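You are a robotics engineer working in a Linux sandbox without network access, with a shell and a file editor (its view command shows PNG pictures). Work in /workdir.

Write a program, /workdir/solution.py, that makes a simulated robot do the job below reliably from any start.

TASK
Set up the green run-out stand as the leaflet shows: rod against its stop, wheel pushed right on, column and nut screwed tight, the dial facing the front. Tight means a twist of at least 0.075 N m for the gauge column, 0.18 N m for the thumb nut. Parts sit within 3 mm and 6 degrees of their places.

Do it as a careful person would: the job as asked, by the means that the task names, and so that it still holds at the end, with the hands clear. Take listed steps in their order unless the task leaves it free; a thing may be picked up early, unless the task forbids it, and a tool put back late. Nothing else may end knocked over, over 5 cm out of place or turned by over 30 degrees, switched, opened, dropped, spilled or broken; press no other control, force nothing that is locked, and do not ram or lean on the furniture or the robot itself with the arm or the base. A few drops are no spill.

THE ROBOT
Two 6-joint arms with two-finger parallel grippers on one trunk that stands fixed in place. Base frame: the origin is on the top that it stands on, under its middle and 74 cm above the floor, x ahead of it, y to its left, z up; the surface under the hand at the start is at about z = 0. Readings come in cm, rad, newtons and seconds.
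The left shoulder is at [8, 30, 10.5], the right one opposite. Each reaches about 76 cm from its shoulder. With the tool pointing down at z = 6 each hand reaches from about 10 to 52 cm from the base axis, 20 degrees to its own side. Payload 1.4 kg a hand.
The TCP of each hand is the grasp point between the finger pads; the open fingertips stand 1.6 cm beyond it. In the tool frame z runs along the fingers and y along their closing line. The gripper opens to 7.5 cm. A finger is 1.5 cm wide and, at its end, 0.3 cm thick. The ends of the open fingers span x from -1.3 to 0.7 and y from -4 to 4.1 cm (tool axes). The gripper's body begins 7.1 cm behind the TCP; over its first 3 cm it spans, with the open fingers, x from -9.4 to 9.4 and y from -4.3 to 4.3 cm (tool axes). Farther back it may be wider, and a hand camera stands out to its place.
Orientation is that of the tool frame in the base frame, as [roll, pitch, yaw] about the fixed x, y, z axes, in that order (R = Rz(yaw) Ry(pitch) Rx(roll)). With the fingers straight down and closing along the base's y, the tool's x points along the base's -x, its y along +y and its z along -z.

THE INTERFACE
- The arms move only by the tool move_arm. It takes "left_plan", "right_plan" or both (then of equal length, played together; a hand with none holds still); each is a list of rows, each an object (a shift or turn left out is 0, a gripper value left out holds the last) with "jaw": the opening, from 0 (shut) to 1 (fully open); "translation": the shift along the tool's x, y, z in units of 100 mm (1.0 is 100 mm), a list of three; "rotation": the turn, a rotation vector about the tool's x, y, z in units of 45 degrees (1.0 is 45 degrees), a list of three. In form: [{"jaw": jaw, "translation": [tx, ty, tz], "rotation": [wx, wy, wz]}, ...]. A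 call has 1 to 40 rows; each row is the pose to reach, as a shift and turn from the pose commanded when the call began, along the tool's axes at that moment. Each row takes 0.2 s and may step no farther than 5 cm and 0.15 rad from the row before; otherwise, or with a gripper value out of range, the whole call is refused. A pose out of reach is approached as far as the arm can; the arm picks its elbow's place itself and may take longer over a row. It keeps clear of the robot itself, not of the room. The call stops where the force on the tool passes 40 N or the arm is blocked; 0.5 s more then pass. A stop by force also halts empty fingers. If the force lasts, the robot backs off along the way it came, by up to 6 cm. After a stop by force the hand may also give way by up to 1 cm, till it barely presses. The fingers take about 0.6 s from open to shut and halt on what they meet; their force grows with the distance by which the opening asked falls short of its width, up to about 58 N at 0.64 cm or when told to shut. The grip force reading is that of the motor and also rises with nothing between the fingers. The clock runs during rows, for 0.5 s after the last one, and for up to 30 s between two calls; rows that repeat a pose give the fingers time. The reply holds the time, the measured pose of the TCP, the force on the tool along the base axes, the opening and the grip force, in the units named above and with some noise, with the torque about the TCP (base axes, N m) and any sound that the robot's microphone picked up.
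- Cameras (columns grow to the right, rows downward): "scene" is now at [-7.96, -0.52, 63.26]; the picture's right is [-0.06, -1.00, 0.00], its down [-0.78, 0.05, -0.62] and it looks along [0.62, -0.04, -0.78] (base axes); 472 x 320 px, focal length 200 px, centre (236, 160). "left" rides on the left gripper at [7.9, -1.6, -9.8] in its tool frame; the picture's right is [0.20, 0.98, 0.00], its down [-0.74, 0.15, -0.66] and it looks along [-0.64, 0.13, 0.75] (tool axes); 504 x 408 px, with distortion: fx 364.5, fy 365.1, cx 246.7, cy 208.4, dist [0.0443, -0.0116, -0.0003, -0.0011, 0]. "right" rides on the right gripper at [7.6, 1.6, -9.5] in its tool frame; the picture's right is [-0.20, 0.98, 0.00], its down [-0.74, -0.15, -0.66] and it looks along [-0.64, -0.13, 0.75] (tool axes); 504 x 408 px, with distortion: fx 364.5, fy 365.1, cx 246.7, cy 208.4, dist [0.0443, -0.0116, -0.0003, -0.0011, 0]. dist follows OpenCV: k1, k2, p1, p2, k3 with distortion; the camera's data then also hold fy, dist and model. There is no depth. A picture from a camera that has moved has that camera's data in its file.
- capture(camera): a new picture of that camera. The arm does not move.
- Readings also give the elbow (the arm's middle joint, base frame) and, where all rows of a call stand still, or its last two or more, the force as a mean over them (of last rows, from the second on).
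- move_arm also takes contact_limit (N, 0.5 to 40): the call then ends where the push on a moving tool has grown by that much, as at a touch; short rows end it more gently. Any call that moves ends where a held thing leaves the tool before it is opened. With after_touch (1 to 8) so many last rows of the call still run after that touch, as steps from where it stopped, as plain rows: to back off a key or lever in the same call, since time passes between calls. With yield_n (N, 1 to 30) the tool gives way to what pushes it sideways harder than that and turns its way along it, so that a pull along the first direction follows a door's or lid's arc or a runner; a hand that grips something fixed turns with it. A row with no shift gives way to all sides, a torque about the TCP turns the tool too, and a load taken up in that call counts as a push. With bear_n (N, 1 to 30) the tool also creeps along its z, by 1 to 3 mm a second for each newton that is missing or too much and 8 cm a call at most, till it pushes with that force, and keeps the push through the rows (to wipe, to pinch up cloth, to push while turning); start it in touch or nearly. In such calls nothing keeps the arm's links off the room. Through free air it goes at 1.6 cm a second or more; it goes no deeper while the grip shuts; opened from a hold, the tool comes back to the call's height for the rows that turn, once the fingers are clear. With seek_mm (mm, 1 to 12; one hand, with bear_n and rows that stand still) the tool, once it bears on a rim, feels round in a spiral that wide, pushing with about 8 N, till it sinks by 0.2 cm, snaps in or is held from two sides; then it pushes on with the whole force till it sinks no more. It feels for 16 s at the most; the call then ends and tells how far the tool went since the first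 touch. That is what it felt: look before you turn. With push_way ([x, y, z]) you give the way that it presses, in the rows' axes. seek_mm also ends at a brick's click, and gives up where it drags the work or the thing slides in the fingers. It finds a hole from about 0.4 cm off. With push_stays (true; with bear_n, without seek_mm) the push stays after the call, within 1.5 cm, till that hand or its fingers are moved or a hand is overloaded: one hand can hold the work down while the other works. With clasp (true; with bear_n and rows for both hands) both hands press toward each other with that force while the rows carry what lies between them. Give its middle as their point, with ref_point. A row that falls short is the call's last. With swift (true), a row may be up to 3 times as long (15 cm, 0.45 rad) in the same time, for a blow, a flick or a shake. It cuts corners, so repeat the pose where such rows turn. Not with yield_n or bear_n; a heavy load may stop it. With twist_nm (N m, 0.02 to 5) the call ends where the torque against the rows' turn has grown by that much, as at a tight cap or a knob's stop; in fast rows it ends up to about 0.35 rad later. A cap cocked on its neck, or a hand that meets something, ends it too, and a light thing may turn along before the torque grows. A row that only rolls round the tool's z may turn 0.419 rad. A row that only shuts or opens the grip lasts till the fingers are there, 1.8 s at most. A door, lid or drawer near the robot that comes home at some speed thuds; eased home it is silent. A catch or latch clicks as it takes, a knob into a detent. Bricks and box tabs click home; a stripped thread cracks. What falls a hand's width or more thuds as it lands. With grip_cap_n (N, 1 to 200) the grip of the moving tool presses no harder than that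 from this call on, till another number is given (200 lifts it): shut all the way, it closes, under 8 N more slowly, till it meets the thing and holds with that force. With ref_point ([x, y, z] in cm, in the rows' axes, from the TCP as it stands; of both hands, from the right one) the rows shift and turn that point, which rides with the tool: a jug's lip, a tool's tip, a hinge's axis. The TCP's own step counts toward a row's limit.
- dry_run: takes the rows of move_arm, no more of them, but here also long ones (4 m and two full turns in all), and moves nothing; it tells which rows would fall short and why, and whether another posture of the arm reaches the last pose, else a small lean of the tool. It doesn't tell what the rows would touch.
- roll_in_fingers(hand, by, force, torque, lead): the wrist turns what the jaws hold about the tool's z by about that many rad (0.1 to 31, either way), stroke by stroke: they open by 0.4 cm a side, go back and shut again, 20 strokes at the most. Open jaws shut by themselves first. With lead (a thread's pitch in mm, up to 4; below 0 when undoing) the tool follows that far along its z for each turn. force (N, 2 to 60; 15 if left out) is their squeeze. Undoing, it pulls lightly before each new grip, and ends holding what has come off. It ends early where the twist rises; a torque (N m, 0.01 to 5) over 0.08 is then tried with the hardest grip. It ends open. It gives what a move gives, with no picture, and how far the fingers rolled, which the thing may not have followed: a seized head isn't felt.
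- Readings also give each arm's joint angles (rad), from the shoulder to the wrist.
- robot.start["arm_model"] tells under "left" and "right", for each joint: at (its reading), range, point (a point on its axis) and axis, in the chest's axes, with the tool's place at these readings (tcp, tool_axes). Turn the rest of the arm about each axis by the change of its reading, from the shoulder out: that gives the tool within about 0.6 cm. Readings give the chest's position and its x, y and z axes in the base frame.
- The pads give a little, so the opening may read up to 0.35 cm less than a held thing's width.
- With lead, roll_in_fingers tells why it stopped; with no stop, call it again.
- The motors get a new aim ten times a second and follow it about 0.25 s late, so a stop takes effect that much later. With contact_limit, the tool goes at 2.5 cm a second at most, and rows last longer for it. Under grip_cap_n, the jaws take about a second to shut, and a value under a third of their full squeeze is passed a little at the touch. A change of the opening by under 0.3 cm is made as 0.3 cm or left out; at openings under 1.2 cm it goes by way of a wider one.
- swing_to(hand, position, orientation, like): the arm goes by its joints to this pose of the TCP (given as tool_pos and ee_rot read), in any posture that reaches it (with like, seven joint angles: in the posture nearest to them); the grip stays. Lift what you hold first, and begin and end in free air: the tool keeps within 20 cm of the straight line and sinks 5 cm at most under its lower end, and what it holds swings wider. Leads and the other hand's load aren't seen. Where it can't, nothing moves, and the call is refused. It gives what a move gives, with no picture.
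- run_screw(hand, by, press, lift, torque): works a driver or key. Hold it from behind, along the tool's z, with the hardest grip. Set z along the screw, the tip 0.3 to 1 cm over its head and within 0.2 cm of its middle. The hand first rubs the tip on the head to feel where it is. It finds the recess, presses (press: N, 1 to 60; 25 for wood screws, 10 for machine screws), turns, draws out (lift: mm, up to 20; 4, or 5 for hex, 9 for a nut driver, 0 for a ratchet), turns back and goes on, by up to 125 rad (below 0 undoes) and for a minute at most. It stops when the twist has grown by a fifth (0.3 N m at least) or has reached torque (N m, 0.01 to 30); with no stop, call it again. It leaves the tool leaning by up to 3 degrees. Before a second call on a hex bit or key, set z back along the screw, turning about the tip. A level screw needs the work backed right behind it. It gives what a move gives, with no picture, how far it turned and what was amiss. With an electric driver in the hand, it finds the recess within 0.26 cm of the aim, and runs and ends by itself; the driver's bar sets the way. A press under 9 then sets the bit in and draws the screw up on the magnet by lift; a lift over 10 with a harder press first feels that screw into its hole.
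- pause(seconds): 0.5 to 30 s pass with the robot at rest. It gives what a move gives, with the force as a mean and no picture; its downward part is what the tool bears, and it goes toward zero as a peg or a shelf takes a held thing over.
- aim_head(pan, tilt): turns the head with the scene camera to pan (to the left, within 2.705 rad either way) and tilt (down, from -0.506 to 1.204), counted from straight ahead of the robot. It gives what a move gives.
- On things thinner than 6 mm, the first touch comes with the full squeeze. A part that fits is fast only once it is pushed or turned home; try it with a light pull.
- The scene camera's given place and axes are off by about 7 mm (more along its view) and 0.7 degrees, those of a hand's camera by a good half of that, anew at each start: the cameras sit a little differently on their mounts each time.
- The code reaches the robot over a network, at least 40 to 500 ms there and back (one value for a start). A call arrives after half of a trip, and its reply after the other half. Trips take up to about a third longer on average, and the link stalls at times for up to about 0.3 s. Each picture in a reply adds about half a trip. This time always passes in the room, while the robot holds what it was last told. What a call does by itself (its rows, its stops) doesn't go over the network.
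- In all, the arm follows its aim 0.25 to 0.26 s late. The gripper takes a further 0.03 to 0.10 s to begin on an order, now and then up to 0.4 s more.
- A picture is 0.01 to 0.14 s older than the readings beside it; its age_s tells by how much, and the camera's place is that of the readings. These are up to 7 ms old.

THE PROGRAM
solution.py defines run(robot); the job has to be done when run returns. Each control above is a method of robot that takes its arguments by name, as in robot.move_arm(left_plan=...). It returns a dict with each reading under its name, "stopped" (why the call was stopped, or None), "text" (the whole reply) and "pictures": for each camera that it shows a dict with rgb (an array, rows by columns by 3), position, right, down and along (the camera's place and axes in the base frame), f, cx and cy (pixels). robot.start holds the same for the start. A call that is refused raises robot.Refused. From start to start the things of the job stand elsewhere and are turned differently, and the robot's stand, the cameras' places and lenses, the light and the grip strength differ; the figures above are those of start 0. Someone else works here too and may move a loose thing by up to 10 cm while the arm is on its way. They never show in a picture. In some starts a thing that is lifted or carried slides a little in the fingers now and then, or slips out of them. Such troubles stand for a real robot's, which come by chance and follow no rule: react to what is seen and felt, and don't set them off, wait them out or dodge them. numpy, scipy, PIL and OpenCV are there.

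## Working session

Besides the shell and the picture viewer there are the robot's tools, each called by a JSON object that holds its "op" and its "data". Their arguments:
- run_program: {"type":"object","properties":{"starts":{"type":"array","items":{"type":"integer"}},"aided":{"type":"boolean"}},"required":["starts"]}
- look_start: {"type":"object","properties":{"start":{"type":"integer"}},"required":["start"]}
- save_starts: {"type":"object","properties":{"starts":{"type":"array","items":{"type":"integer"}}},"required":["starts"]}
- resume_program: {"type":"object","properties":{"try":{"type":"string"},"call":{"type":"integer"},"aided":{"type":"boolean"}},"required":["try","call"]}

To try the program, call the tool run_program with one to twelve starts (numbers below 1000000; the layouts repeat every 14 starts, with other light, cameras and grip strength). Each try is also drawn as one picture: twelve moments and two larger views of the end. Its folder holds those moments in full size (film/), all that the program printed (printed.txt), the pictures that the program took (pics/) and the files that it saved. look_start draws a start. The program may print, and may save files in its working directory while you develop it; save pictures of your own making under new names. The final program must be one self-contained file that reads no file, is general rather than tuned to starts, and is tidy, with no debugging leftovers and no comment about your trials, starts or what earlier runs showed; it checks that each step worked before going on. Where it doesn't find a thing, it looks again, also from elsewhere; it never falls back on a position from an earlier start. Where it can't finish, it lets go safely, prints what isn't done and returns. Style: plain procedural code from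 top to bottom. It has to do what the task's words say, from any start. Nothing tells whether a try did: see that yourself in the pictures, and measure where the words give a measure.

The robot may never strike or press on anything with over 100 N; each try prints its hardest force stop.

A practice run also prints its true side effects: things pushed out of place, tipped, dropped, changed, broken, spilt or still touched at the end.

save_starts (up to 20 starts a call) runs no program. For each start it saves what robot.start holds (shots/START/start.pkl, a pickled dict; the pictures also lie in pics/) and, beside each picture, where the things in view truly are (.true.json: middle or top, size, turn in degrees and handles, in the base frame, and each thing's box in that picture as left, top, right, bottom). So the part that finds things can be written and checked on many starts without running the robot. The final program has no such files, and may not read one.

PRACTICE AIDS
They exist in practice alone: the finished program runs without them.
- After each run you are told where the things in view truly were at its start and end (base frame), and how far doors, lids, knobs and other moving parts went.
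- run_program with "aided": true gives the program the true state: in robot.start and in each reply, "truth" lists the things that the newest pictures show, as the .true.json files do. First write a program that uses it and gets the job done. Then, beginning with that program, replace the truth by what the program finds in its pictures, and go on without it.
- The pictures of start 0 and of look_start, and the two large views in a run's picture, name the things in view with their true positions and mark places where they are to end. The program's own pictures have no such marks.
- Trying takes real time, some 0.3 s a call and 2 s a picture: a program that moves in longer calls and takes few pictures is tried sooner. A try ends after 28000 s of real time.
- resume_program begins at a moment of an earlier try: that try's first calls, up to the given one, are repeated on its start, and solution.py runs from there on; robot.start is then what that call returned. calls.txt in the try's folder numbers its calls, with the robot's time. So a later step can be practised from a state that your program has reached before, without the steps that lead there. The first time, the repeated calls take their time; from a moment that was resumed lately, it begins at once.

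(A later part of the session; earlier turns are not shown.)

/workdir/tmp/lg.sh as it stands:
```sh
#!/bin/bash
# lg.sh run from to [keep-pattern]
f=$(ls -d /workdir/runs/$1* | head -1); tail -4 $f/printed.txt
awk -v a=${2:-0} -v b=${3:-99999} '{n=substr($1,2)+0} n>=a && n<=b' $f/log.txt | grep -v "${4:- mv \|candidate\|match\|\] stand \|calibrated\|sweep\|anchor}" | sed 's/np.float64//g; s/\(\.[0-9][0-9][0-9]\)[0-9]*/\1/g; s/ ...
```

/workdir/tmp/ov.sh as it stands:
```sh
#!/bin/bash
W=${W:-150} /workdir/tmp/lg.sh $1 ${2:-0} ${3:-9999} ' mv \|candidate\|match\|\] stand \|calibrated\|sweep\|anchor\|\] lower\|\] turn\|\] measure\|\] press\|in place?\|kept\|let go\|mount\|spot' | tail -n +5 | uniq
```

```bash
cd /workdir; tmp/ov.sh 032_start5 | grep -v 'no route' | head -60; echo;  tmp/ov.sh 032_start3 | grep -v 'no route\|found\|gripped' | head -90
```

```text
[92 252s] found leaflet 0.766 [20.229 -5.39 0.344 0. 0. -0.039]
[92 252s] found cradle 0.471 [ 7.783 37.156 0.005 0.001 0. -0.439]
[92 252s] found board 0.727 [ 17.198 -34.495 -0.078 -0. -0.005 -0.236]
[92 252s] found vee 0.747 [-15.286 5.283 -0.009 -0.004 0.004 -1.523]
[92 252s] found second vee 0.718 [-11.485 19.586 -0.012 0.005 -0.01 3.128]
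[92 252s] found stop 0.758 [ 15.136 -33.381 1.006 -0.008 -0.011 0.094]
[92 252s] found wheel 0.835 [ 3.175 34.863 4.139 1.55 -0.344 -0.346]
[92 252s] found rod 0.604 [15.989 46.479 3.351 1.545 -0.34 -0.341]
[92 252s] found sleeve 0.912 [-12.577 -12.193 -0.086 0.003 0.002 -0.035]
[92 252s] found nut 0.861 [-10.661 -19.379 -0.077 0.005 -0.003 0.01 ]
[92 252s] found dial 0.571 [ -5.799 -43.447 1.137 1.929 -0.494 1.879]
[92 252s] found arm 0.818 [ 6.181 -21.542 -0.031 0. -0.004 3.036]
[92 252s] found column 0.544 [ 3.946 -27.244 1.485 1.634 -0.521 -0.446]
[96 294s] look vee 0.753 [-15.345 5.296 0.02 -0.01 0.007 -1.525] ((0.055), (0.006))
[96 294s] plan vee False [] 1.83 left [-15.523 5.29 2.95 0.072 -3.141 -0. ] False
[98 302s] stand-off vee 0.671 0.061 0.011 [-15.311 5.239 0.02 -0. -0. -1.524]
[101 307s] gripped vee 5.55 5.6
[106 322s] held vee [-0.145 6.866 4.834 0.001 0.014 3.141]
[116 337s] inserted vee 0 -0.017
[124 358s] look vee 0.745 [ 0.008 7.048 2.179 -0.002 -0.004 3.138] ((0.067), (0.012))
[128 370s] look second vee 0.765 [-11.499 19.581 0.045 0.001 -0.004 3.134] ((0.060), (0.006))
[128 370s] plan second vee False [] 2.54 left [-11.5 19.275 2.3 2.213 -2.23 0. ] False
[128 370s] trouble the left arm finds no free way
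[132 381s] look second vee 0.754 [-11.478 19.566 0.056 0.007 -0.005 3.129] ((0.035), (0.006))
[132 381s] plan second vee False [] 2.509 left [-11.473 19.259 2.3 2.207 -2.236 0. ] False
[134 386s] stand-off second vee 0.655 0.031 0.012 [-11.49 19.578 0.056 -0. 0. 3.118]
[143 397s] gripped second vee 5.49 5.6
[148 413s] held second vee [-0.103 -7.269 4.299 -0. 0.016 3.14 ]
[156 425s] inserted second vee 0 -0.031
[164 443s] look second vee 0.784 [ 0.01 -7.017 2.178 -0.007 0.002 3.141] ((0.036), (0.004))
[169 456s] look stop 0.752 [ 15.129 -33.384 1.034 -0.005 -0.002 0.122] ((0.034), (0.009))
[169 456s] plan stop False [] 3.085 right [ 14.925 -33.833 5.527 -1.387 2.095 0.505] False
[171 465s] stand-off stop 0.682 0.035 0.006 [ 15.127 -33.335 1.034 -0. 0. 0.201]
[175 472s] gripped stop 1.5 1.58
[181 491s] held stop [ 0.041 13.058 4.908 -0.02 0.008 1.051]
[194 510s] inserted stop 0 0.106
[203 532s] look stop 0.805 [ 0.033 13.423 2.29 0.005 -0.009 1.079] ((0.190), (0.021))
[207 544s] look rod 0.596 [15.955 46.56 3.351 1.551 -0.346 -0.34 ] ((0.141), (0.007))
[207 544s] plan rod False [] 2.846 left [10.875 36.349 3.664 -1.501 2.482 -0.792] False
[209 549s] stand-off rod 0.81 0.124 0.012 [16.114 46.467 3.165 1.543 -0.349 -0.349]
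[215 559s] gripped rod 1.2 1.2
[220 573s] held rod [ 0.296 12.66 9.771 1.347 -1.046 1.018]
[230 588s] inserted rod 0 -0.118
[240 611s] look rod 0.155 [ 0.001 12.445 5.91 1.33 -1.013 1.009] ((0.045), (0.004))
[240 611s] search rod 14 0.598
[245 630s] look rod 0.091 [ 17.139 -23.859 3.523 0.055 2.198 2.206] ((1.215), (3.028))
[249 641s] search rod 25 0.504
[254 660s] look rod 0.831 [12.417 7.593 0.709 1.571 -0.004 0.003] ((1.110), (0.163))
[254 660s] plan rod False [] inf left [0. 0. 0. 0. 0. 0.] False
[254 660s] trouble no hand can get at the rod
[258 674s] look rod 0.809 [12.495 6.822 0.679 1.572 0.001 0.002] ((0.778), (0.001))
[258 674s] plan rod False [] inf left [0. 0. 0. 0. 0. 0.] False
[258 674s] trouble no hand can get at the rod
[262 693s] look rod 0.806 [12.464 6.737 0.488 1.569 -0.003 -0.001] ((0.200), (0.004))
[262 693s] plan rod False [] inf left [0. 0. 0. 0. 0. 0.] False
[262 693s] trouble no hand can get at the rod
[266 704s] look rod 0.858 [12.466 6.857 0.469 1.564 0.001 0.005] ((0.146), (0.007))
[266 704s] plan rod False [] inf left [0. 0. 0. 0. 0. 0.] False
[266 704s] trouble no hand can get at the rod
[270 718s] look rod 0.0 [12.358 6.978 0.588 1.571 0. 0.001] ((0.192), (0.007))

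[98 266s] look vee 0.613 [-16.694 15.595 -0.075 0.002 0.009 -0.861] ((0.262), (0.008))
[98 266s] plan vee False [] 1.556 left [-16.811 15.736 2.55 -1.311 -2.855 -0. ] False
[100 269s] stand-off vee -0.006 0.259 0.313 [-16.451 15.708 -0.075 0. 0. -0.548]
[100 269s] trouble the vee is not where it was
[104 278s] look vee 0.025 [-16.931 16.279 -0.119 -0.004 0.01 -0.711] ((0.740), (0.150))
[104 278s] search vee 14 0.72
[108 287s] look vee 0.717 [-14.625 10.554 0.046 0.002 0.011 -0.857] ((0.153), (0.014))
[108 287s] plan vee False [] 1.478 left [-14.799 10.762 2.507 1.238 2.711 -0.108] False
[110 290s] stand-off vee 0.695 0.015 0.011 [-14.588 10.536 0.046 -0. -0. -0.857]
[118 307s] held vee [ 0.03 6.688 4.863 0.013 -0.009 -3.141]
[128 319s] inserted vee 0 -0.03
[136 337s] look vee 0.698 [ 0.076 7.039 2.162 0.006 0.006 -3.139] ((0.066), (0.007))
[140 344s] look second vee 0.716 [-15.307 23.666 0.178 -0.007 -0.032 -2.743] ((0.265), (0.034))
[140 344s] plan second vee False [] 2.439 right [-15.132 23.3 2.776 -2.321 1.541 0.622] False
[142 352s] stand-off second vee 0.664 0.214 0.025 [-15.445 23.888 0.178 0. -0. -2.736]
[151 360s] trouble the fingers did not close on the second vee
[159 379s] look second vee 0.753 [-15.132 23.726 0.053 -0.013 -0.011 0.402] ((0.336), (0.017))
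[159 379s] plan second vee False [] 2.443 right [-14.982 23.335 2.776 -2.324 1.537 0.623] False
[161 387s] stand-off second vee 0.629 0.422 0.019 [-15.498 24.01 0.053 -0. -0. 0.41 ]
[170 396s] trouble the fingers did not close on the second vee
[178 413s] look second vee 0.735 [-15.187 23.945 -0.009 0.013 -0.003 0.403] ((0.331), (0.014))
[178 413s] plan second vee False [] 2.452 right [-15.012 23.506 2.776 -2.325 1.536 0.623] False
[181 422s] stand-off second vee 0.636 0.168 0.013 [-15.323 24.011 -0.009 0. -0. 0.403]
[195 446s] held second vee [-0.161 -7.044 4.686 0.021 -0.004 0.003]
[205 458s] inserted second vee 0 -0.056
[213 474s] look second vee 0.721 [ 0.05 -6.989 2.178 -0.002 -0.006 -0.014] ((0.103), (0.013))
[217 482s] look stop 0.714 [ 14.427 -31.106 1.128 -0.015 -0.007 0.054] ((0.173), (0.018))
[217 482s] plan stop False [] 1.82 right [ 14.035 -30.978 5.776 0.289 2.779 -0.051] False
[219 488s] stand-off stop 0.725 0.158 0.017 [ 14.486 -30.928 1.128 -0. -0. 0.005]
[230 511s] held stop [ 0.102 13.449 5.321 -0.003 -0.026 1.049]
[240 523s] inserted stop 0 0.023
[248 541s] look stop 0.801 [ 0.067 13.366 2.28 0.002 -0.002 1.05 ] ((0.090), (0.024))
[252 551s] look rod 0.765 [ 7.05 42.974 3.394 1.553 0.252 0.252] ((0.340), (0.003))
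[252 551s] plan rod False [] 1.367 left [10.526 32.53 3.976 1.752 2.43 -0.153] False
[254 557s] stand-off rod 0.767 0.135 0.005 [ 7.081 43.066 3.469 1.556 0.255 0.255]
[264 580s] held rod [ 0.047 12.806 8.802 1.331 1.024 -1.021]
[276 595s] inserted rod 0 -0.133
[286 618s] look rod 0.614 [-0.136 12.508 5.649 1.302 1.009 -1.003] ((0.441), (0.016))
[291 632s] look wheel 0.783 [ 5.937 25.558 4.24 1.571 0.27 0.251] ((0.131), (0.022))
[291 632s] plan wheel False [] 3.101 left [ 5.856 25.794 5.364 1.74 2.439 -0.152] False
[293 639s] stand-off wheel 0.673 0.033 0.019 [ 5.969 25.566 4.24 1.556 0.254 0.254]
[305 658s] held wheel [ -0.046 -14.037 6.49 1.41 0.777 -0.809]
[315 674s] inserted wheel 0 0.4
[327 698s] look wheel 0.656 [ 0.027 -9.762 5.818 1.401 0.811 -0.815] ((0.117), (0.015))
[331 706s] look column 0.432 [ -6.703 -33.09 1.418 1.088 -1.572 -1.41 ] ((0.817), (0.023))
[331 706s] plan column False [] 12.302 right [ -7.762 -32.68 2.369 -0.564 -3.03 -0.017] [ -4.419 -23.154 1.54 1.66 0.34 0.303]
[333 715s] stand-off column 0.563 0.215 0.016 [ -6.55 -32.867 1.417 1.09 -1.563 -1.394]
[342 732s] held column [ -4.746 -22.998 3.68 1.612 -1.063 1.411]
[356 753s] look column 0.495 [ -4.357 -23.266 1.665 1.598 -1.063 1.439] ((0.233), (0.004))
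[356 753s] plan column False [] 5.363 right [ -2.36 -27.91 1.977 -1.412 -2.154 -0.477] [ 6.5 -13. 2.2 0. 0. 0. ]
[358 767s] stand-off column 0.478 0.055 0.002 [ -4.405 -23.233 1.665 1.599 -1.061 1.44 ]
[368 786s] held column [ 6.143 -13.226 4.312 0.008 0.022 1.291]
[383 808s] look column 0.599 [ 7.027 -12.426 2.219 0.004 -0. 1.332] ((0.143), (0.033))
[383 808s] plan column False [] 1.086 right [ 6.763 -12.508 8.469 -0.422 2.938 0.037] False
[385 812s] stand-off column 0.604 0.013 0.003 [ 7.021 -12.435 2.219 0. 0. 1.308]
[398 833s] held column [ 7.261 -0.013 5.096 0.005 -0.015 1.05 ]
[411 849s] inserted column 0 0.369
[412 852s] stroke 1.65 -2.3
[508 1010s] look column 0.606 [ 7.032 -0.022 2.247 0.003 -0.007 1.432] ((0.223), (0.008))
[512 1018s] look sleeve 0.855 [ 11.164 -38.491 0.187 -0.001 0.008 -0.148] ((0.253), (0.026))
[512 1018s] plan sleeve False [] 1.712 right [ 11.016 -38.614 3.663 -0.826 2.503 0.221] False
[514 1027s] stand-off sleeve 0.78 0.115 0.008 [ 11.101 -38.569 0.187 0. -0. -0.185]
[525 1047s] held sleeve [ 7.07 -0.226 13.944 0.002 -0.028 0.792]
[542 1068s] inserted sleeve 0 0.009
[550 1085s] look sleeve 0.782 [ 7.044 -0.035 4.308 0.005 -0.006 0.682] ((0.194), (0.007))
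[554 1093s] look arm 0.844 [-17.181 -7.507 -0.005 0.002 0.002 -0.85 ] ((0.077), (0.007))
[554 1093s] plan arm False [] 7.467 right [-17.841 -6.758 2. -2.862 1.295 -0. ] [ 1.372 -37.865 0. -0. -0. -1.675]
[556 1102s] stand-off arm 0.736 0.1 0.005 [-17.122 -7.591 -0.002 0. -0. -0.854]
[568 1122s] held arm [ 1.365 -37.746 1.821 0.009 0.005 -1.677]
[582 1145s] look arm 0.806 [ 1.444 -37.799 0.076 0.003 -0.001 -1.665] ((0.245), (0.006))
[582 1145s] plan arm False [] 3.543 right [ 1.579 -36.362 1.922 2.133 1.94 -0.376] False
[584 1148s] stand-off arm 0.736 0.191 0.003 [ 1.593 -37.916 0.077 -0. -0. -1.667]
[595 1168s] held arm [ 7.133 -0.308 15.122 3.133 0.005 0.021]
[607 1183s] inserted arm 0 -0.066
[615 1203s] look arm 0.741 [ 7.043 0.008 10.699 -3.139 0.006 0.008] ((0.219), (0.016))
[619 1211s] look nut 0.808 [-10.331 -16.04 -0.014 0.015 -0.007 0.005] ((0.072), (0.028))
[619 1211s] plan nut False [] 3.468 right [-10.652 -15.739 2.022 1.07 2.601 -0.189] False
[621 1214s] stand-off nut 0.698 0.091 0.016 [-10.29 -15.972 -0.014 -0. -0. -0.009]
[630 1232s] held nut [ 6.691 0.16 15.946 1.194 -2.876 0.002]
[640 1244s] inserted nut 0 0.705
[641 1248s] stroke 1.35 -1.5
[804 1532s] look nut 0.617 [ 7.048 -0.011 12.203 0.849 3.016 0. ] ((0.361), (0.010))
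[808 1540s] look dial 0.58 [16.029 -3.941 1.778 1.776 0.451 -2.262] ((0.073), (0.010))
[808 1540s] plan dial False [] 11.841 right [19.313 -2.687 2.141 -0.511 2.808 0.219] [ 2.192 -38.536 1. -1.552 0.944 1.552]
[810 1548s] stand-off dial 0.4 0.265 0.016 [16.137 -3.71 1.778 1.766 0.463 -2.251]
[818 1564s] held dial [ 1.891 -38.395 2.989 -1.546 0.941 1.561]
[835 1589s] look dial 0.6 [ 2.544 -38.385 1.067 -1.526 0.932 1.558] ((0.376), (0.047))
[835 1589s] plan dial False [] 3.199 right [ 2.517 -37.997 1.873 2. -1.865 0.536] False
[837 1598s] stand-off dial 0.47 0.088 0.024 [ 2.53 -38.3 1.067 -1.55 0.945 1.55 ]
[850 1624s] held dial [-0.154 -0.44 18.711 -0.037 0.016 0.012]
```

```bash
cd /workdir; W=230 tmp/lg.sh 032_start4 220 244 'candidate\|match\|anchor' | tail -n +5; ls runs/032_start4/shots | tr '\n' ' ' | tail -c 300; cat tmp/sh.py
```

```text
[220 532s] mv l 4 [17.56 36.41 3.67] lag [ 0.05 -0. 0.08] [-0.005 -0.001 0.002] F [-0.6 0.4 0. ] T [-0.05 -0.02 0.01] w 1.18 52.7 
[220 532s] gripped rod 1.18 1.2
[221 534s] mv l 7 [17.01 36.6 5.92] lag [ 0.57 -0.17 1.34] [-0.016 -0.043 0.001] F [ 0.8 -0.7 -2.7] T [-0.07 -0.01 -0.02] w 1.18 52.6 
[222 536s] mv r 7 [ -1.02 -15.83 30.31] lag [-0.04 -0.03 0.12] [ 0.003 -0.001 -0. ] F [ 1. -0.6 1.9] T [-0.01 -0.04 0.02] w 7.5 0.2 
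[223 541s] mv l 24 [-0.32 1.65 9.02] lag [-0.23 -0. 0.47] [-0.023 0.011 0.002] F [ 0.1 3.9 -2.1] T [0.03 0. 0. ] w 1.18 52.5 
[224 541s] measure rod 0.671 [ 0.014 0.031 0.011 -0.002 -0.001 -0.003] [58] [78]
[224 541s] measure rod 0.683 [0.779 0.13 0.673 0.005 0.009 0.01 ] [46] [79]
[224 541s] held rod [ 0.839 12.992 8.173 1.524 0.617 -0.606]
[225 544s] mv l 2 [-1.06 0.9 9.63] lag [-0.21 -0.04 0.11] [-0.002 0.002 0.002] F [-0.6 2.4 -3.3] T [-0.02 0.01 -0.06] w 1.18 52.7 
[226 545s] mv l 2 [-1.4 0.82 9.74] lag [0.13 0.04 0. ] [-0.001 -0.001 0.004] F [-0.4 4.1 -3. ] T [-0.01 0.02 -0.03] w 1.18 52.7 
[227 547s] mv l 3 [-1.34 0.94 9. ] lag [ 0.07 -0.09 0.15] [-0.005 -0.002 0. ] F [ 0.3 -1. -2.6] T [ 0.05 -0.02 -0.03] w 1.18 52.9 
[227 547s] lower 2.201 2.106 [-0.067 0.091 2.106] [ 0.005 0.002 -0. ]
[228 548s] mv l 3 [-1.33 0.94 8.99] lag [ 0.1 -0.14 0.16] [-0.008 -0.003 0. ] F [-0.2 1.1 -3.2] T [0.02 0.03 0. ] w 1.18 53.6 
[228 548s] lower 2.171 2.096 [-0.057 0.091 2.096] [ 0.005 0.002 -0. ]
[229 549s] mv l 3 [-1.33 0.94 9. ] lag [ 0.13 -0.19 0.15] [-0.011 -0.004 0.001] F [ 0.3 1.4 -2.3] T [0.01 0.02 0.01] w 1.18 52.7 
[229 549s] lower 2.141 2.106 [-0.057 0.091 2.106] [ 0.005 0.002 -0. ]
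[230 550s] mv l 3 [-1.24 0.82 8.79] lag [ 0.08 -0.12 0.36] [-0.004 -0.001 0. ] F [ 0.4 -2.4 -2.1] T [-0.03 0.01 0.01] w 1.18 53.3 
[230 550s] lower 2.111 1.789 [ 0.032 -0.043 1.789] [-0.005 -0.003 0. ]
[231 552s] mv l 3 [-1.25 0.83 8.83] lag [ 0.07 -0.1 -0.06] [-0.003 -0. 0.001] F [-0.9 10.9 -4.5] T [-0.07 -0.02 -0.01] w 1.18 53.1 
[231 552s] lower 1.761 1.855 [ 0.028 -0.033 1.855] [-0.003 -0.001 -0.001]
[232 553s] mv l 3 [-1.27 0.8 8.66] lag [ 0.08 -0.06 -0.26] [0.001 0.002 0.001] F [ 0. -0.6 -1.5] T [ 0.02 -0.01 -0.04] w 1.18 53.7 
[232 553s] lower 1.411 1.659 [ 0.004 -0.061 1.659] [-0.005 -0.003 0. ]
[233 554s] mv l 3 [-1.28 0.81 8.32] lag [ 0.09 -0.07 -0.27] [ 0.001 -0. 0.001] F [ 0.8 -0.2 -1.8] T [0.01 0.04 0.01] w 1.18 52.9 
[233 554s] lower 1.061 1.32 [ 0.004 -0.055 1.32 ] [-0.005 -0.001 -0.001]
[234 555s] mv l 3 [-1.23 0.78 7.83] lag [ 0.04 -0.04 -0.13] [0.003 0.001 0.001] F [ 0.6 0.6 -2.4] T [0. 0.04 0. ] w 1.18 53.1 
[234 555s] lower 0.711 0.804 [ 0.041 -0.088 0.804] [-0.007 -0.002 0. ]
[235 557s] mv l 3 [-1.26 0.81 7.42] lag [ 0.07 -0.08 -0.12] [ 0.001 -0. 0.001] F [ 0.1 -0.3 -0.5] T [-0.01 -0.03 -0.02] w 1.18 53.0 
[235 557s] lower 0.313 0.42 [ 0.023 -0.049 0.42 ] [-0.005 -0.001 -0.001]
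[236 558s] mv l 3 [-1.14 0.71 7.22] lag [-0.05 0.03 -0.5 ] [ 0.007 0.003 -0. ] F [ 1. -8.2 0.8] T [ 0.12 0.07 -0.02] w 1.18 53.1 
[236 558s] lower -0.276 0.155 [ 0.126 -0.16 0.155] [-0.011 -0.004 0.001]
[237 559s] mv l 3 [-1.08 0.57 6.95] lag [-0.11 0.16 -0.96] [0.01 0.011 0.004] F [0.1 0.8 0.5] T [ 0.12 0.06 -0.06] w 1.18 52.7 
[237 559s] lower -0.999 -0.138 [ 0.236 -0.306 -0.138] [-0.014 -0.012 -0.003]
[237 559s] inserted rod 0 -0.138
[238 560s] mv l 3 [-0.87 1.2 6.87] lag [-0.19 0.01 -0.11] [ 0.005 0.002 -0.004] F [ 1.8 -11.2 -0.8] T [ 0.06 -0.03 0.06] w 1.18 52.6 
[238 560s] press 1.5 -0.09 [0.191 0.09 0.25 ] [ 0.028 -0.004 0.019] [ 0.001 0.009 -0.021 0.023 -0.002 0.005]
[239 562s] mv l 3 [-0.97 2.03 6.95] lag [ 0.05 0.66 -0.35] [0.034 0.001 0.003] F [ 1.8 -7.6 0.7] T [0.14 0.06 0.08] w 1.18 52.8 
[239 562s] press 3.25 -0.91 [0.1 0.91 0.159] [ 0.013 -0.008 0.018] [ 0.003 -0.014 0.022 -0.012 -0.01 0.001]
[240 563s] mv l 5 [-1.06 2.03 7.04] lag [ 0.08 -0. -0.09] [ 0.003 0.003 -0.001] F [ 1.1 -7.3 0.2] T [0.1 0.05 0.03] w 1.18 52.8 
[241 565s] mv l 4 [-1.03 1.75 7.37] lag [ 0.05 0.28 -0.42] [0.019 0.009 0.001] F [ 0.1 -3. -0.4] T [ 0.02 0.1 -0.08] w 2.58 0.2 
[242 567s] mv l 8 [-3.64 3.42 10.36] lag [-0.39 0.1 -0.45] [ 0.01 0.014 -0.006] F [-0.5 -1.2 -0.4] T [-0.02 -0.02 -0.04] w 2.58 0.1 
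[243 572s] mv l 23 [ 0.73 53.91 30.55] lag [ 0.32 -0.19 -0.1 ] [ 0.001 0.001 -0.006] F [ 0.4 -1. 0.3] T [ 0. -0.06 0.02] w 2.58 0.1 
[244 575s] mv r 10 [-2.88 -1.92 12.85] lag [ 0. -0.05 -0.25] [ 0. -0.003 0.005] F [ 0.4 -1.2 0.8] T [0.06 0.01 0.05] w 7.5 0.0 
kl 0175.pkl 0177.pkl 0179.pkl 0188.pkl 0189.pkl 0205.pkl 0207.pkl 0210.pkl 0212.pkl 0214.pkl 0224.pkl 0245.pkl 0247.pkl 0249.pkl 0251.pkl 0253.pkl 0255.pkl 0257.pkl 0259.pkl 0261.pkl 0263.pkl 0265.pkl 0267.pkl 0269.pkl 0271.pkl 0273.pkl 0275.pkl 0277.pkl 0279.pkl 0281.pkl 0283.pkl 0285.pkl 0287.pkl import sys,pickle,cv2,numpy as np,glob,os
# sh.py run scale cols [-o] [-c x0,y0,x1,y1] n...   (-o: overlay known things)
sys.path.insert(0,'/workdir'); import lib as S
a=sys.argv[1:]; run=a.pop(0); sc=float(a.pop(0)); cols=int(a.pop(0)); ov='-o' in a; a=[x for x in a if x!='-o']; cr=None
if '-c' in a: i=a.index('-c'); cr=a[i+1]; del a[i:i+2]
d=glob.glob(f'/workdir/runs/{run}*')[0]; ns=sorted(int(os.path.basename(f)[:4]) for f in glob.glob(d+'/shots/*.pkl')); L=[]
for x in a:
    if '-' in x: lo,hi=map(int,x.split('-')); L+=[n for n in ns if lo<=n<=hi]
    else: L.append(int(x))
ims=[]
for n in L:
    s,W,A=pickle.load(open(f'{d}/shots/{n:04d}.pkl','rb'))[:3]; s['images']={}; S.ARM.update(A); S.WHERE.clear(); S.WHERE.update(W)
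    im=cv2.resize(s['rgb'][:,:,::-1],None,fx=sc,fy=sc,interpolation=cv2.INTER_CUBIC if sc>=1 else cv2.INTER_AREA)
    if ov:
        for k,M in W.items():
            for p in S.outline(s,S.KIND[k]['form'],S.inv(s['camera'])@M,S.screens(s,(k,)))[1]: cv2.circle(im,tuple(int(x) for x in ((p+.5)*sc-.5)*8),4,(0,0,255),-1,cv2.LINE_AA,3)
    im=im[::-1,::-1].copy()
    if cr and cr[0].isdigit(): x0,y0,x1,y1=(int(int(v)*sc) for v in cr.split(',')); im=im[y0:y1,x0:x1].copy()
    elif cr:
        k,half=cr.split(','); half=int(int(half)*sc); u,v=S.project(s,S.apply(S.inv(s['camera'])@W[k],S.KIND[k]['middle'])); im=cv2.getRectSubPix(im,(2*half,2*half),(round((503-u)*sc)+.5,round((407-v)*sc)+.5))
    cv2.putText(im,f"{n}{s['hand'][0]}",(3,14),0,0.5,(0,0,255),1); ims.append(im)
while len(ims)%cols: ims.append(ims[0]*0)
cv2.imwrite('/workdir/tmp/a.png',np.vstack([np.hstack(ims[i:i+cols]) for i in range(0,len(ims),cols)])); print(L)
```

```bash
cd /workdir; python tmp/sh.py 032_start4 1 3 -o 210 212 214 224 245 247
```

```text
[210, 212, 214, 224, 245, 247]
```

View /workdir/tmp/a.png

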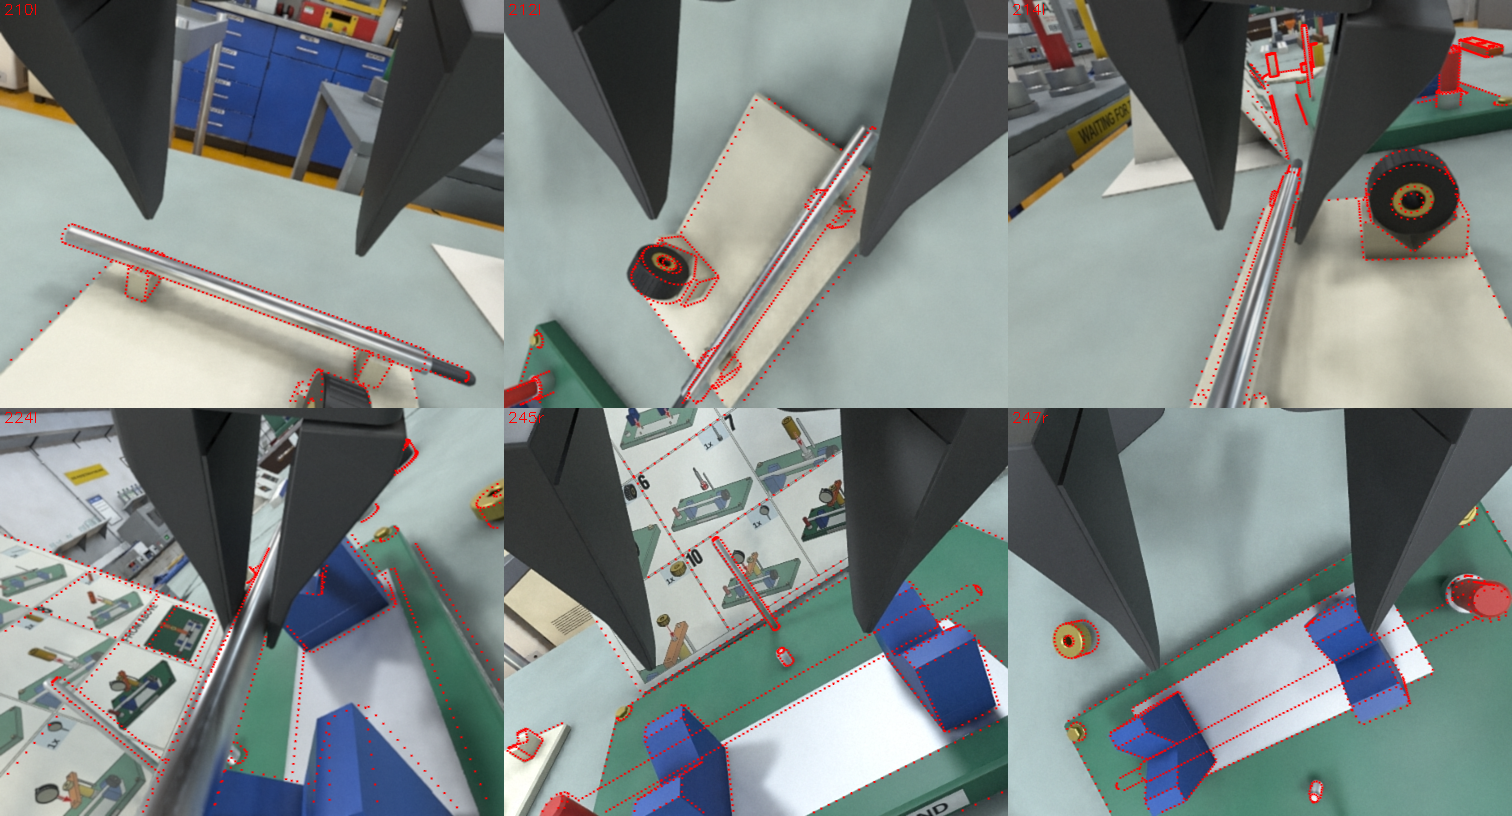

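```bash
cd /workdir; ls runs/032_start5/shots | awk '$1>"0215" && $1<"0246"' | tr '\n' ' '; python tmp/sh.py 032_start5 1 3 -o 219-241; cp tmp/a.png tmp/b.png; python tmp/sh.py 032_start1 1 3 -o 296-336; W=200 tmp/lg.sh 032_start1 300 335 ' mv r\|candidate\|match' | tail -n +5 | grep -v ' mv l'
```

```text
0219.pkl 0220.pkl 0238.pkl 0240.pkl 0243.pkl 0245.pkl [219, 220, 238, 240]
[296, 298, 300, 308, 309, 333, 335]
[300 663s] anchor left [ 0.028 0.089 -0.009 -0.001 0. 0. ] [54 0 0 0] [80 0 0 0]
[300 663s] stand-off rod 0.726 0.479 0.007 [15.016 43.5 3.235 1.566 -0.15 -0.15 ]
[304 669s] gripped rod 1.18 1.2
[308 682s] anchor left [-0.126 0.042 0.017 0.002 -0.003 -0. ] [199 39 39 0] [205 39 44 0]
[309 682s] anchor right [-0.178 0.085 -0.017 0. -0. -0.003] [210 89 113 4] [239 99 120 10]
[309 682s] measure rod 0.595 [-0.203 -0.004 -0.07 0. -0.004 -0.002] [ 54 113] [ 71 146]
[309 682s] measure rod 0.606 [-0.697 0.065 0.438 0.015 -0.069 0.001] [28 96] [ 61 137]
[309 682s] held rod [ 0.195 11.862 7.922 1.279 0.972 -1.06 ]
[312 686s] lower 2.265 2.219 [-0.007 -0.018 2.219] [ 0.002 -0.002 0.001]
[313 687s] lower 1.915 1.9 [ 0.006 -0.048 1.9 ] [ 0. -0.002 0.001]
[314 688s] lower 1.565 1.52 [-0.04 0.024 1.52 ] [ 0. -0.002 0.001]
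[315 690s] lower 1.215 1.256 [-0.002 0.002 1.256] [-0.004 -0.005 0.001]
[316 691s] lower 0.865 1.006 [ 0.01 -0.038 1.006] [-0.005 -0.005 0.001]
[317 692s] lower 0.515 0.848 [0.053 0.067 0.848] [-0.002 -0.005 -0.001]
[318 693s] lower 0.139 0.684 [0.119 0.086 0.684] [-0.002 -0.007 -0.006]
[319 695s] lower -0.319 0.53 [0.146 0.101 0.53 ] [ 0.002 -0.005 -0.008]
[319 695s] inserted rod 0 0.53
[320 696s] press 1.5 0.543 [0.03 0.02 0.543] [ 0.002 -0.003 -0.006] [ 0. 0.002 -0.004 0.004 -0.002 0.005]
[321 697s] press 3.25 0.469 [-0.104 -0.093 0.469] [-0.002 0.007 -0. ] [-0.001 0.004 -0.007 0.006 -0.004 0.006]
[322 698s] press 5.292 0.392 [-0.201 -0.127 0.392] [-0.007 0.014 0.004] [-0.002 0.003 -0.004 0.003 -0.001 0.006]
[323 700s] press 7.674 0.266 [-0.276 -0.268 0.266] [-0.016 0.013 0.004] [-0.001 0.002 0.001 -0.003 0.007 0.004]
[324 701s] press 10.453 0.197 [-0.285 -0.271 0.197] [-0.019 0.014 0.004] [-0.001 0.003 0.005 -0.007 0.017 0.001]
[325 702s] press 13.695 0.076 [-0.355 -0.307 0.076] [-0.026 0.015 0.006] [-0. 0.006 0.008 -0.011 0.028 -0.002]
[326 703s] press 1.5 0.378 [ 0.157 -0.378 0.691] [ 0.019 -0.011 -0.008] [ 0.004 0.01 -0.001 -0.003 0.014 -0.001]
[327 704s] press 3.25 -0.027 [0.367 0.027 0.782] [ 0.024 -0.021 -0.014] [-0.001 0.008 0.008 -0.014 0.003 -0. ]
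[333 718s] anchor left [-0.017 -0.034 -0.041 -0. 0.001 0.004] [233 119 51 5] [251 136 98 22]
[335 724s] anchor left [ 0.016 0.036 -0.064 0.002 0. -0.004] [136 53 114 0] [144 62 132 0]
[335 724s] look rod 0.37 [ 1.027 13.632 6.646 1.383 0.985 -1.028] ((1.125), (0.036))
[335 724s] search rod 14 0.331
[335 724s] in place? rod 1.272 0.058
[335 724s] plan rod False [] 1.036 left [0.496 2.631 6.214 2.083 1.922 0.122] False
```

View /workdir/tmp/b.png

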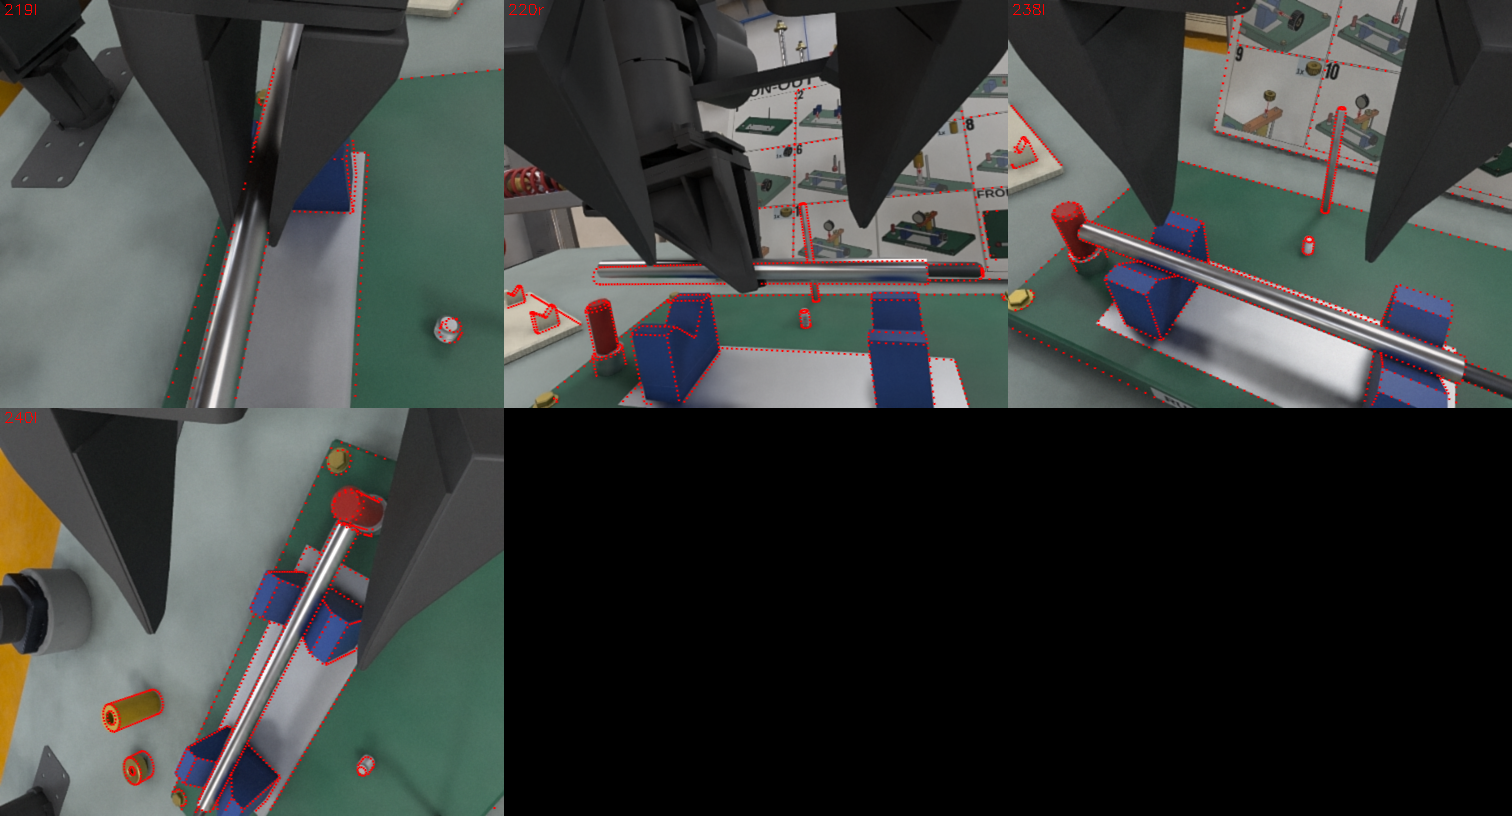

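View /workdir/tmp/a.png

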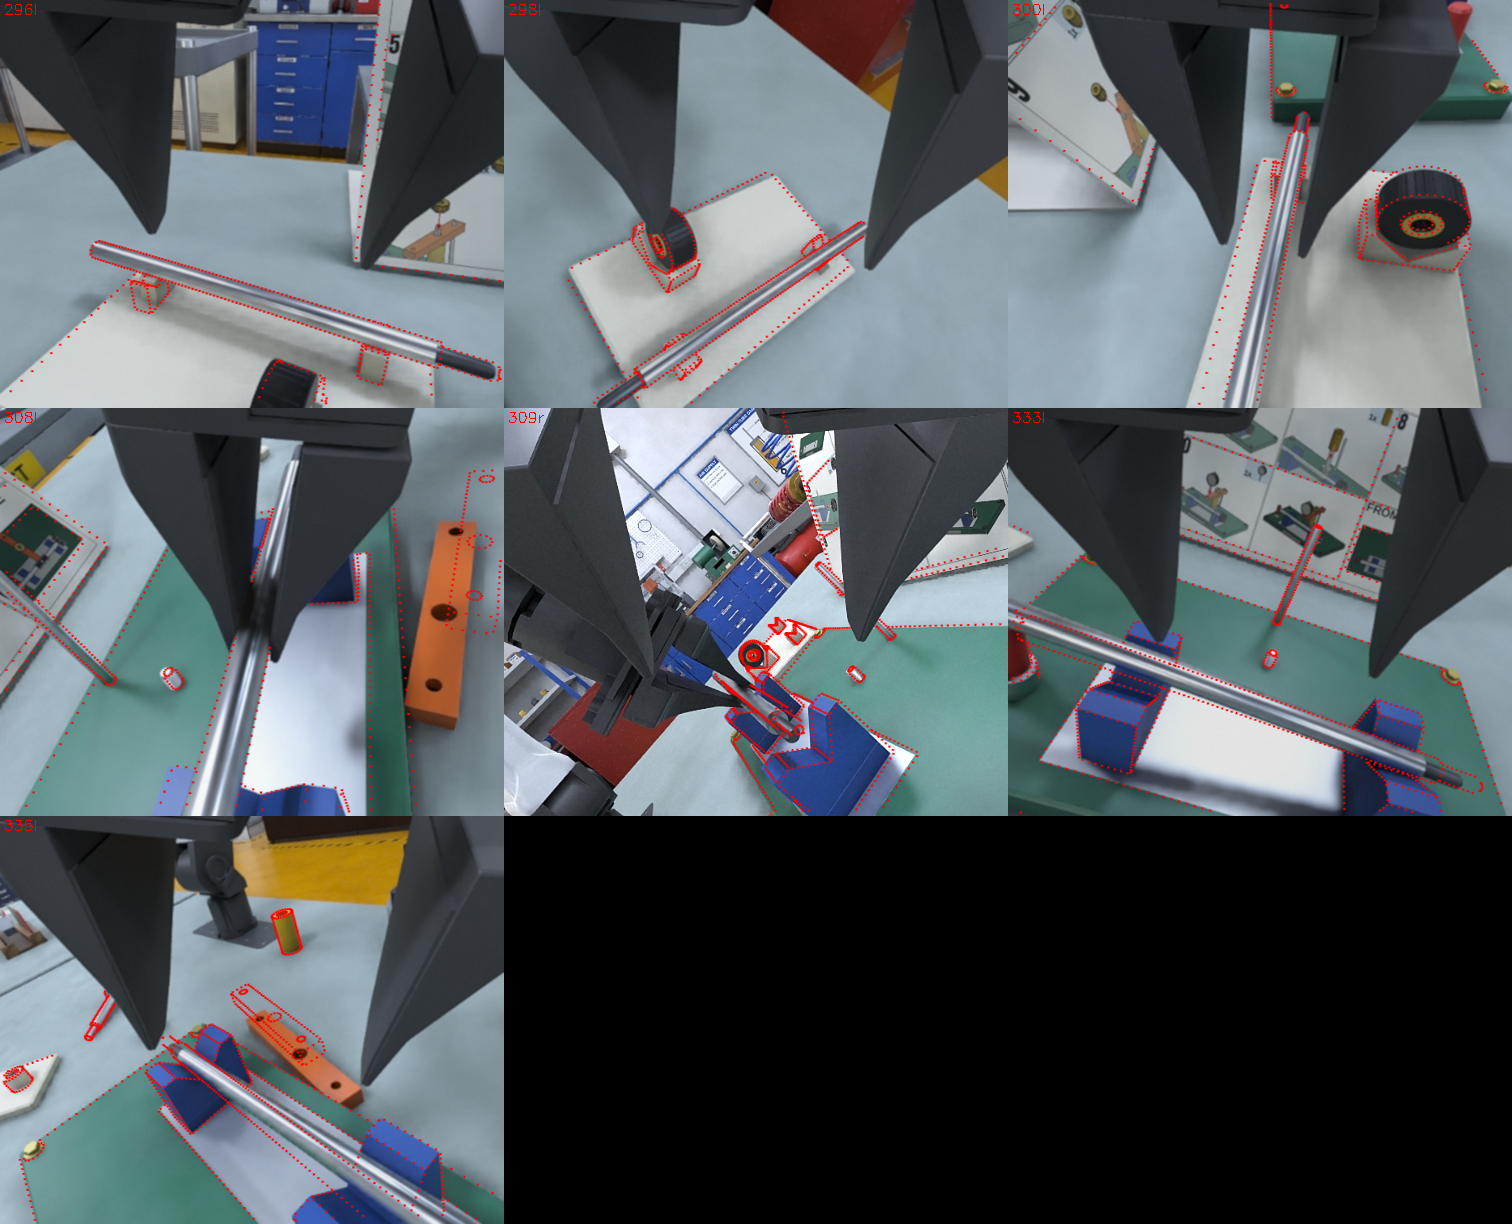

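```bash
cd /workdir; W=200 tmp/lg.sh 032_start1 634 666 'candidate\|match' | tail -n +5 | cut -c1-150; python tmp/sh.py 032_start1 3 4 -o -c nut,60 637-666
```

```text
[634 1298s] anchor right [-0.068 0.022 0.011 -0.001 0. -0.002] [179 81 71 7 71 96 35 58 57] [188 96 87 10 155 103 54 60 93]
[634 1298s] look nut 0.816 [ -1.764 -24.334 -0.015 -0.009 0.009 0.152] ((0.056), (0.007))
[634 1298s] in place? nut 28.026 0.012
[634 1298s] plan nut False [] 4.378 left [ -1.936 -23.919 2.022 1.551 2.375 -0.273] False
[635 1304s] mv r 19 [ 0.93 -36.48 30.41] lag [-0.09 0.02 0.13] [-0.003 -0.002 -0.002] F [-2.5 -1.5 -4.3] T [-0.01 0.01 0.04] w 7.49 0.0 
[636 1309s] mv l 22 [ -2.59 -22.51 6.49] lag [ 0.04 -0. -0.24] [0.003 0.011 0. ] F [-0.5 -0.4 0. ] T [ 0. -0.01 0.02] w 4.18 0.0 
[637 1309s] anchor left [ 0.001 -0.001 -0.001 0. -0. 0. ] [7 0 0 0 0 0 0 0 0] [7 0 0 0 0 0 0 0 0]
[637 1309s] stand-off nut 0.772 0.322 0.012 [ -1.542 -24.567 -0.015 -0. 0. 0.229]
[638 1310s] mv l 3 [ -2.17 -23.16 4.48] lag [ 0.06 -0.12 0.16] [-0.01 -0.004 -0.001] F [-2.4 4.1 -1.2] T [ 0. -0.04 0.04] w 4.18 0.0 
[639 1311s] mv l 2 [ -2.09 -23.28 4.35] lag [-0.01 -0. 0.29] [-0.003 -0.002 -0. ] F [-0.9 1. -0.4] T [-0.01 -0.02 0. ] w 4.18 0.1 
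[640 1312s] mv l 2 [ -2.14 -23.27 4.47] lag [ 0.03 -0.01 0.17] [ 0.001 -0.001 -0. ] F [ 0.7 -1.7 -0.1] T [-0.01 -0.02 -0.01] w 4.18 0.1 
[641 1313s] mv l 2 [ -2.1 -23.29 4.77] lag [-0.01 0.01 -0.13] [ 0.003 0. -0. ] F [-1.1 1.1 -0.5] T [ 0. -0.03 0.05] w 4.18 0.0 
[642 1315s] mv l 6 [ -1.75 -24.11 2.39] lag [ 0.03 -0.05 -0.38] [0.003 0.002 0.001] F [-0.6 2.3 0.5] T [0.02 0.02 0.02] w 4.18 0.1 
[643 1316s] mv l 2 [ -1.63 -24.27 2.03] lag [-0.09 0.11 -0.02] [ 0.003 -0.002 0.001] F [-2. 3.2 -1.1] T [ 0.01 -0.03 0.01] w 4.18 0.0 
[644 1317s] mv l 2 [ -1.66 -24.28 2.04] lag [-0.06 0.12 -0.03] [0.003 0. 0.002] F [-0.9 1.8 -0.2] T [-0.03 0.01 0. ] w 4.18 0.1 
[645 1318s] mv l 2 [ -1.7 -24.3 2.02] lag [-0.02 0.14 -0.02] [0.007 0.002 0.002] F [ 1.8 -2. 1.5] T [0.05 0.02 0.03] w 4.18 0.0 
[646 1320s] mv l 4 [ -1.75 -24.19 2.03] lag [ 0.05 -0.11 -0.01] [-0.003 0.001 -0.001] F [-1.4 3.2 -0.8] T [-0.1 0. -0.04] w 2.69 57.4 
[646 1320s] gripped nut 2.69 2.8
[647 1322s] mv l 6 [ -1.94 -23.87 5.17] lag [ 0.22 -0.29 0.33] [-0.016 -0.009 0.002] F [ 4. -9.4 1.8] T [ 0.07 0.04 -0.02] w 2.69 57.8 
[648 1326s] mv l 19 [ 6.5 0.36 15.98] lag [ 0.13 -0.15 -0.03] [0. 0.006 0.001] F [ 0.5 -0.7 0.5] T [ 0. -0.03 -0.02] w 2.69 58.1 
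[649 1331s] mv r 14 [ 5.25 -14.89 18.66] lag [-0.09 0.19 -0.28] [0.003 0.003 0.008] F [-0.8 0.3 0.7] T [-0.02 0.01 0. ] w 7.49 0.1 
[650 1331s] anchor left [-0.136 -0.066 0.017 0.003 0.001 0.003] [76 0 0 0 0 0 13 21 49] [81 0 0 0 0 0 24 27 70]
[651 1331s] anchor right [-0.072 0.045 -0.082 0. -0.002 -0. ] [103 5 0 7 0 0 44 43 96] [114 5 0 12 0 0 61 51 103]
[651 1331s] measure nut 0.227 [ 0.01 0.019 -0.019 -0.002 -0.043 0. ] [21 5] [48 34]
[651 1331s] measure nut 0.31 [ 0.045 0.002 -0.97 0.018 0.012 0.028] [18 14] [52 21]
[651 1331s] held nut [ 6.431 0.218 14.715 0.001 0.011 -0.558]
[652 1333s] mv l 2 [ 6.96 -0.03 14.73] lag [0.02 0.06 0.03] [ 0.003 -0.01 0.001] F [-0.4 -0.1 0.1] T [-0.02 0.08 -0.05] w 2.69 58.6 
[653 1334s] mv l 3 [ 7.05 0.04 13.99] lag [-0.08 -0. 0.15] [-0.002 -0.001 -0.002] F [ 1. -0.2 0.9] T [ 0.01 -0.01 -0.02] w 2.69 57.8 
[653 1334s] lower 2.185 2.036 [0.077 0.005 2.036] [0.002 0.001 0.002]
[654 1335s] mv l 3 [ 7.02 0.02 14. ] lag [-0.09 0.02 0.12] [-0.002 0. -0.003] F [ 1.2 -1.1 -0.2] T [0. 0. 0.] w 2.69 58.6 
[654 1335s] lower 2.155 2.038 [ 0.048 -0.017 2.038] [ 0.001 -0.001 0.002]
[655 1336s] mv l 3 [ 6.92 0.03 13.83] lag [-0.02 0.02 -0.06] [-0.001 0. -0.006] F [ 1.1 -0.3 1.2] T [0.05 0.04 0. ] w 2.69 58.1 
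[655 1336s] lower 1.805 1.868 [-0.052 -0.008 1.868] [-0.001 0. 0.003]
[656 1338s] mv l 3 [ 6.86 -0.07 13.27] lag [0.06 0.12 0.14] [-0.001 -0.002 -0.006] F [-5.6 3.6 -3.8] T [ 0.05 0.06 -0.07] w 2.69 57.5 
[656 1338s] lower 1.455 1.315 [-0.111 -0.106 1.315] [-0. 0.002 0.001]
[657 1339s] mv l 3 [ 6.89 -0.03 13.28] lag [ 0.03 0.08 -0.22] [ 0.002 0.004 -0.006] F [ 1.7 -1.3 3.6] T [0.18 0.13 0.01] w 2.69 57.8 
[657 1339s] lower 1.105 1.323 [-0.075 -0.068 1.323] [-0.004 -0.004 0.001]
[658 1340s] mv l 3 [ 6.88 -0.05 13.27] lag [ 0.04 0.1 -0.56] [ 0.004 0.005 -0.003] F [ 2. -2.1 4.9] T [0.11 0.08 0.01] w 2.69 57.6 
[658 1340s] lower 0.755 1.316 [-0.083 -0.09 1.316] [-0.005 -0.005 -0.001]
[659 1341s] mv l 3 [ 6.88 -0.05 13.26] lag [ 0.04 0.1 -0.9 ] [ 0.006 0.01 -0.003] F [ 2.1 -0.7 5.4] T [ 0.1 0.06 -0.03] w 2.69 58.1 
[659 1341s] lower 0.405 1.302 [-0.079 -0.092 1.302] [-0.008 -0.01 -0.001]
[659 1341s] inserted nut 0 1.302
[660 1343s] mv l 3 [ 6.98 -0. 13.76] lag [-0.01 0.04 1. ] [-0.013 -0.017 -0.001] F [ 0.7 -0.9 -1.9] T [-0.09 -0.03 0.02] w 2.69 57.7 
[661 1344s] mv l 2 [ 7. -0. 15.48] lag [-0.03 0.04 -0.72] [ 0.012 0.016 -0.006] F [ 2.2 -1.2 0.5] T [-0.01 0.05 -0.01] w 2.69 58.0 
[662 1345s] mv l 2 [ 6.91 0.04 15.03] lag [ 0.06 -0. -0.28] [0.002 0.008 0.003] F [-0.2 0.4 -0.1] T [-0.01 0.04 -0.03] w 2.69 58.6 
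[663 1346s] mv l 2 [ 6.85 0.03 14.7 ] lag [0.12 0.01 0.06] [-0.006 0. 0.003] F [-6.7 4.5 -4.6] T [-0.09 -0.04 -0.04] w 2.69 57.9 
[664 1346s] anchor left [ 0.039 0.026 -0.017 -0. 0.002 -0.001] [66 0 0 0 0 0 7 20 44] [69 0 0 0 0 0 23 24 67]
[665 1346s] anchor right [ 0.006 0.02 -0.047 0.001 -0. -0.001] [103 5 0 7 0 0 45 49 100] [114 5 0 13 0 0 62 57 105]
[665 1346s] measure nut 0.345 [-0.022 0.013 0.037 -0. -0.001 0. ] [18 16] [51 20]
[665 1346s] measure nut 0.246 [ 0.499 -0.027 0.228 0.007 -0. 0.037] [29 10] [60 26]
[665 1346s] held nut [ 6.936 0.056 13.547 0.006 0.001 -0.525]
[666 1347s] mv l 3 [ 7.07 0.14 14.28] lag [-0.13 -0.1 -0.12] [-0.001 -0.003 -0.001] F [-0.4 0.2 -0.1] T [0.04 0. 0.04] w 2.69 58.0 
[666 1347s] lower 2.173 2.29 [0.131 0.1 2.29 ] [0.001 0.003 0.001]
[637, 650, 651, 664, 665]
```

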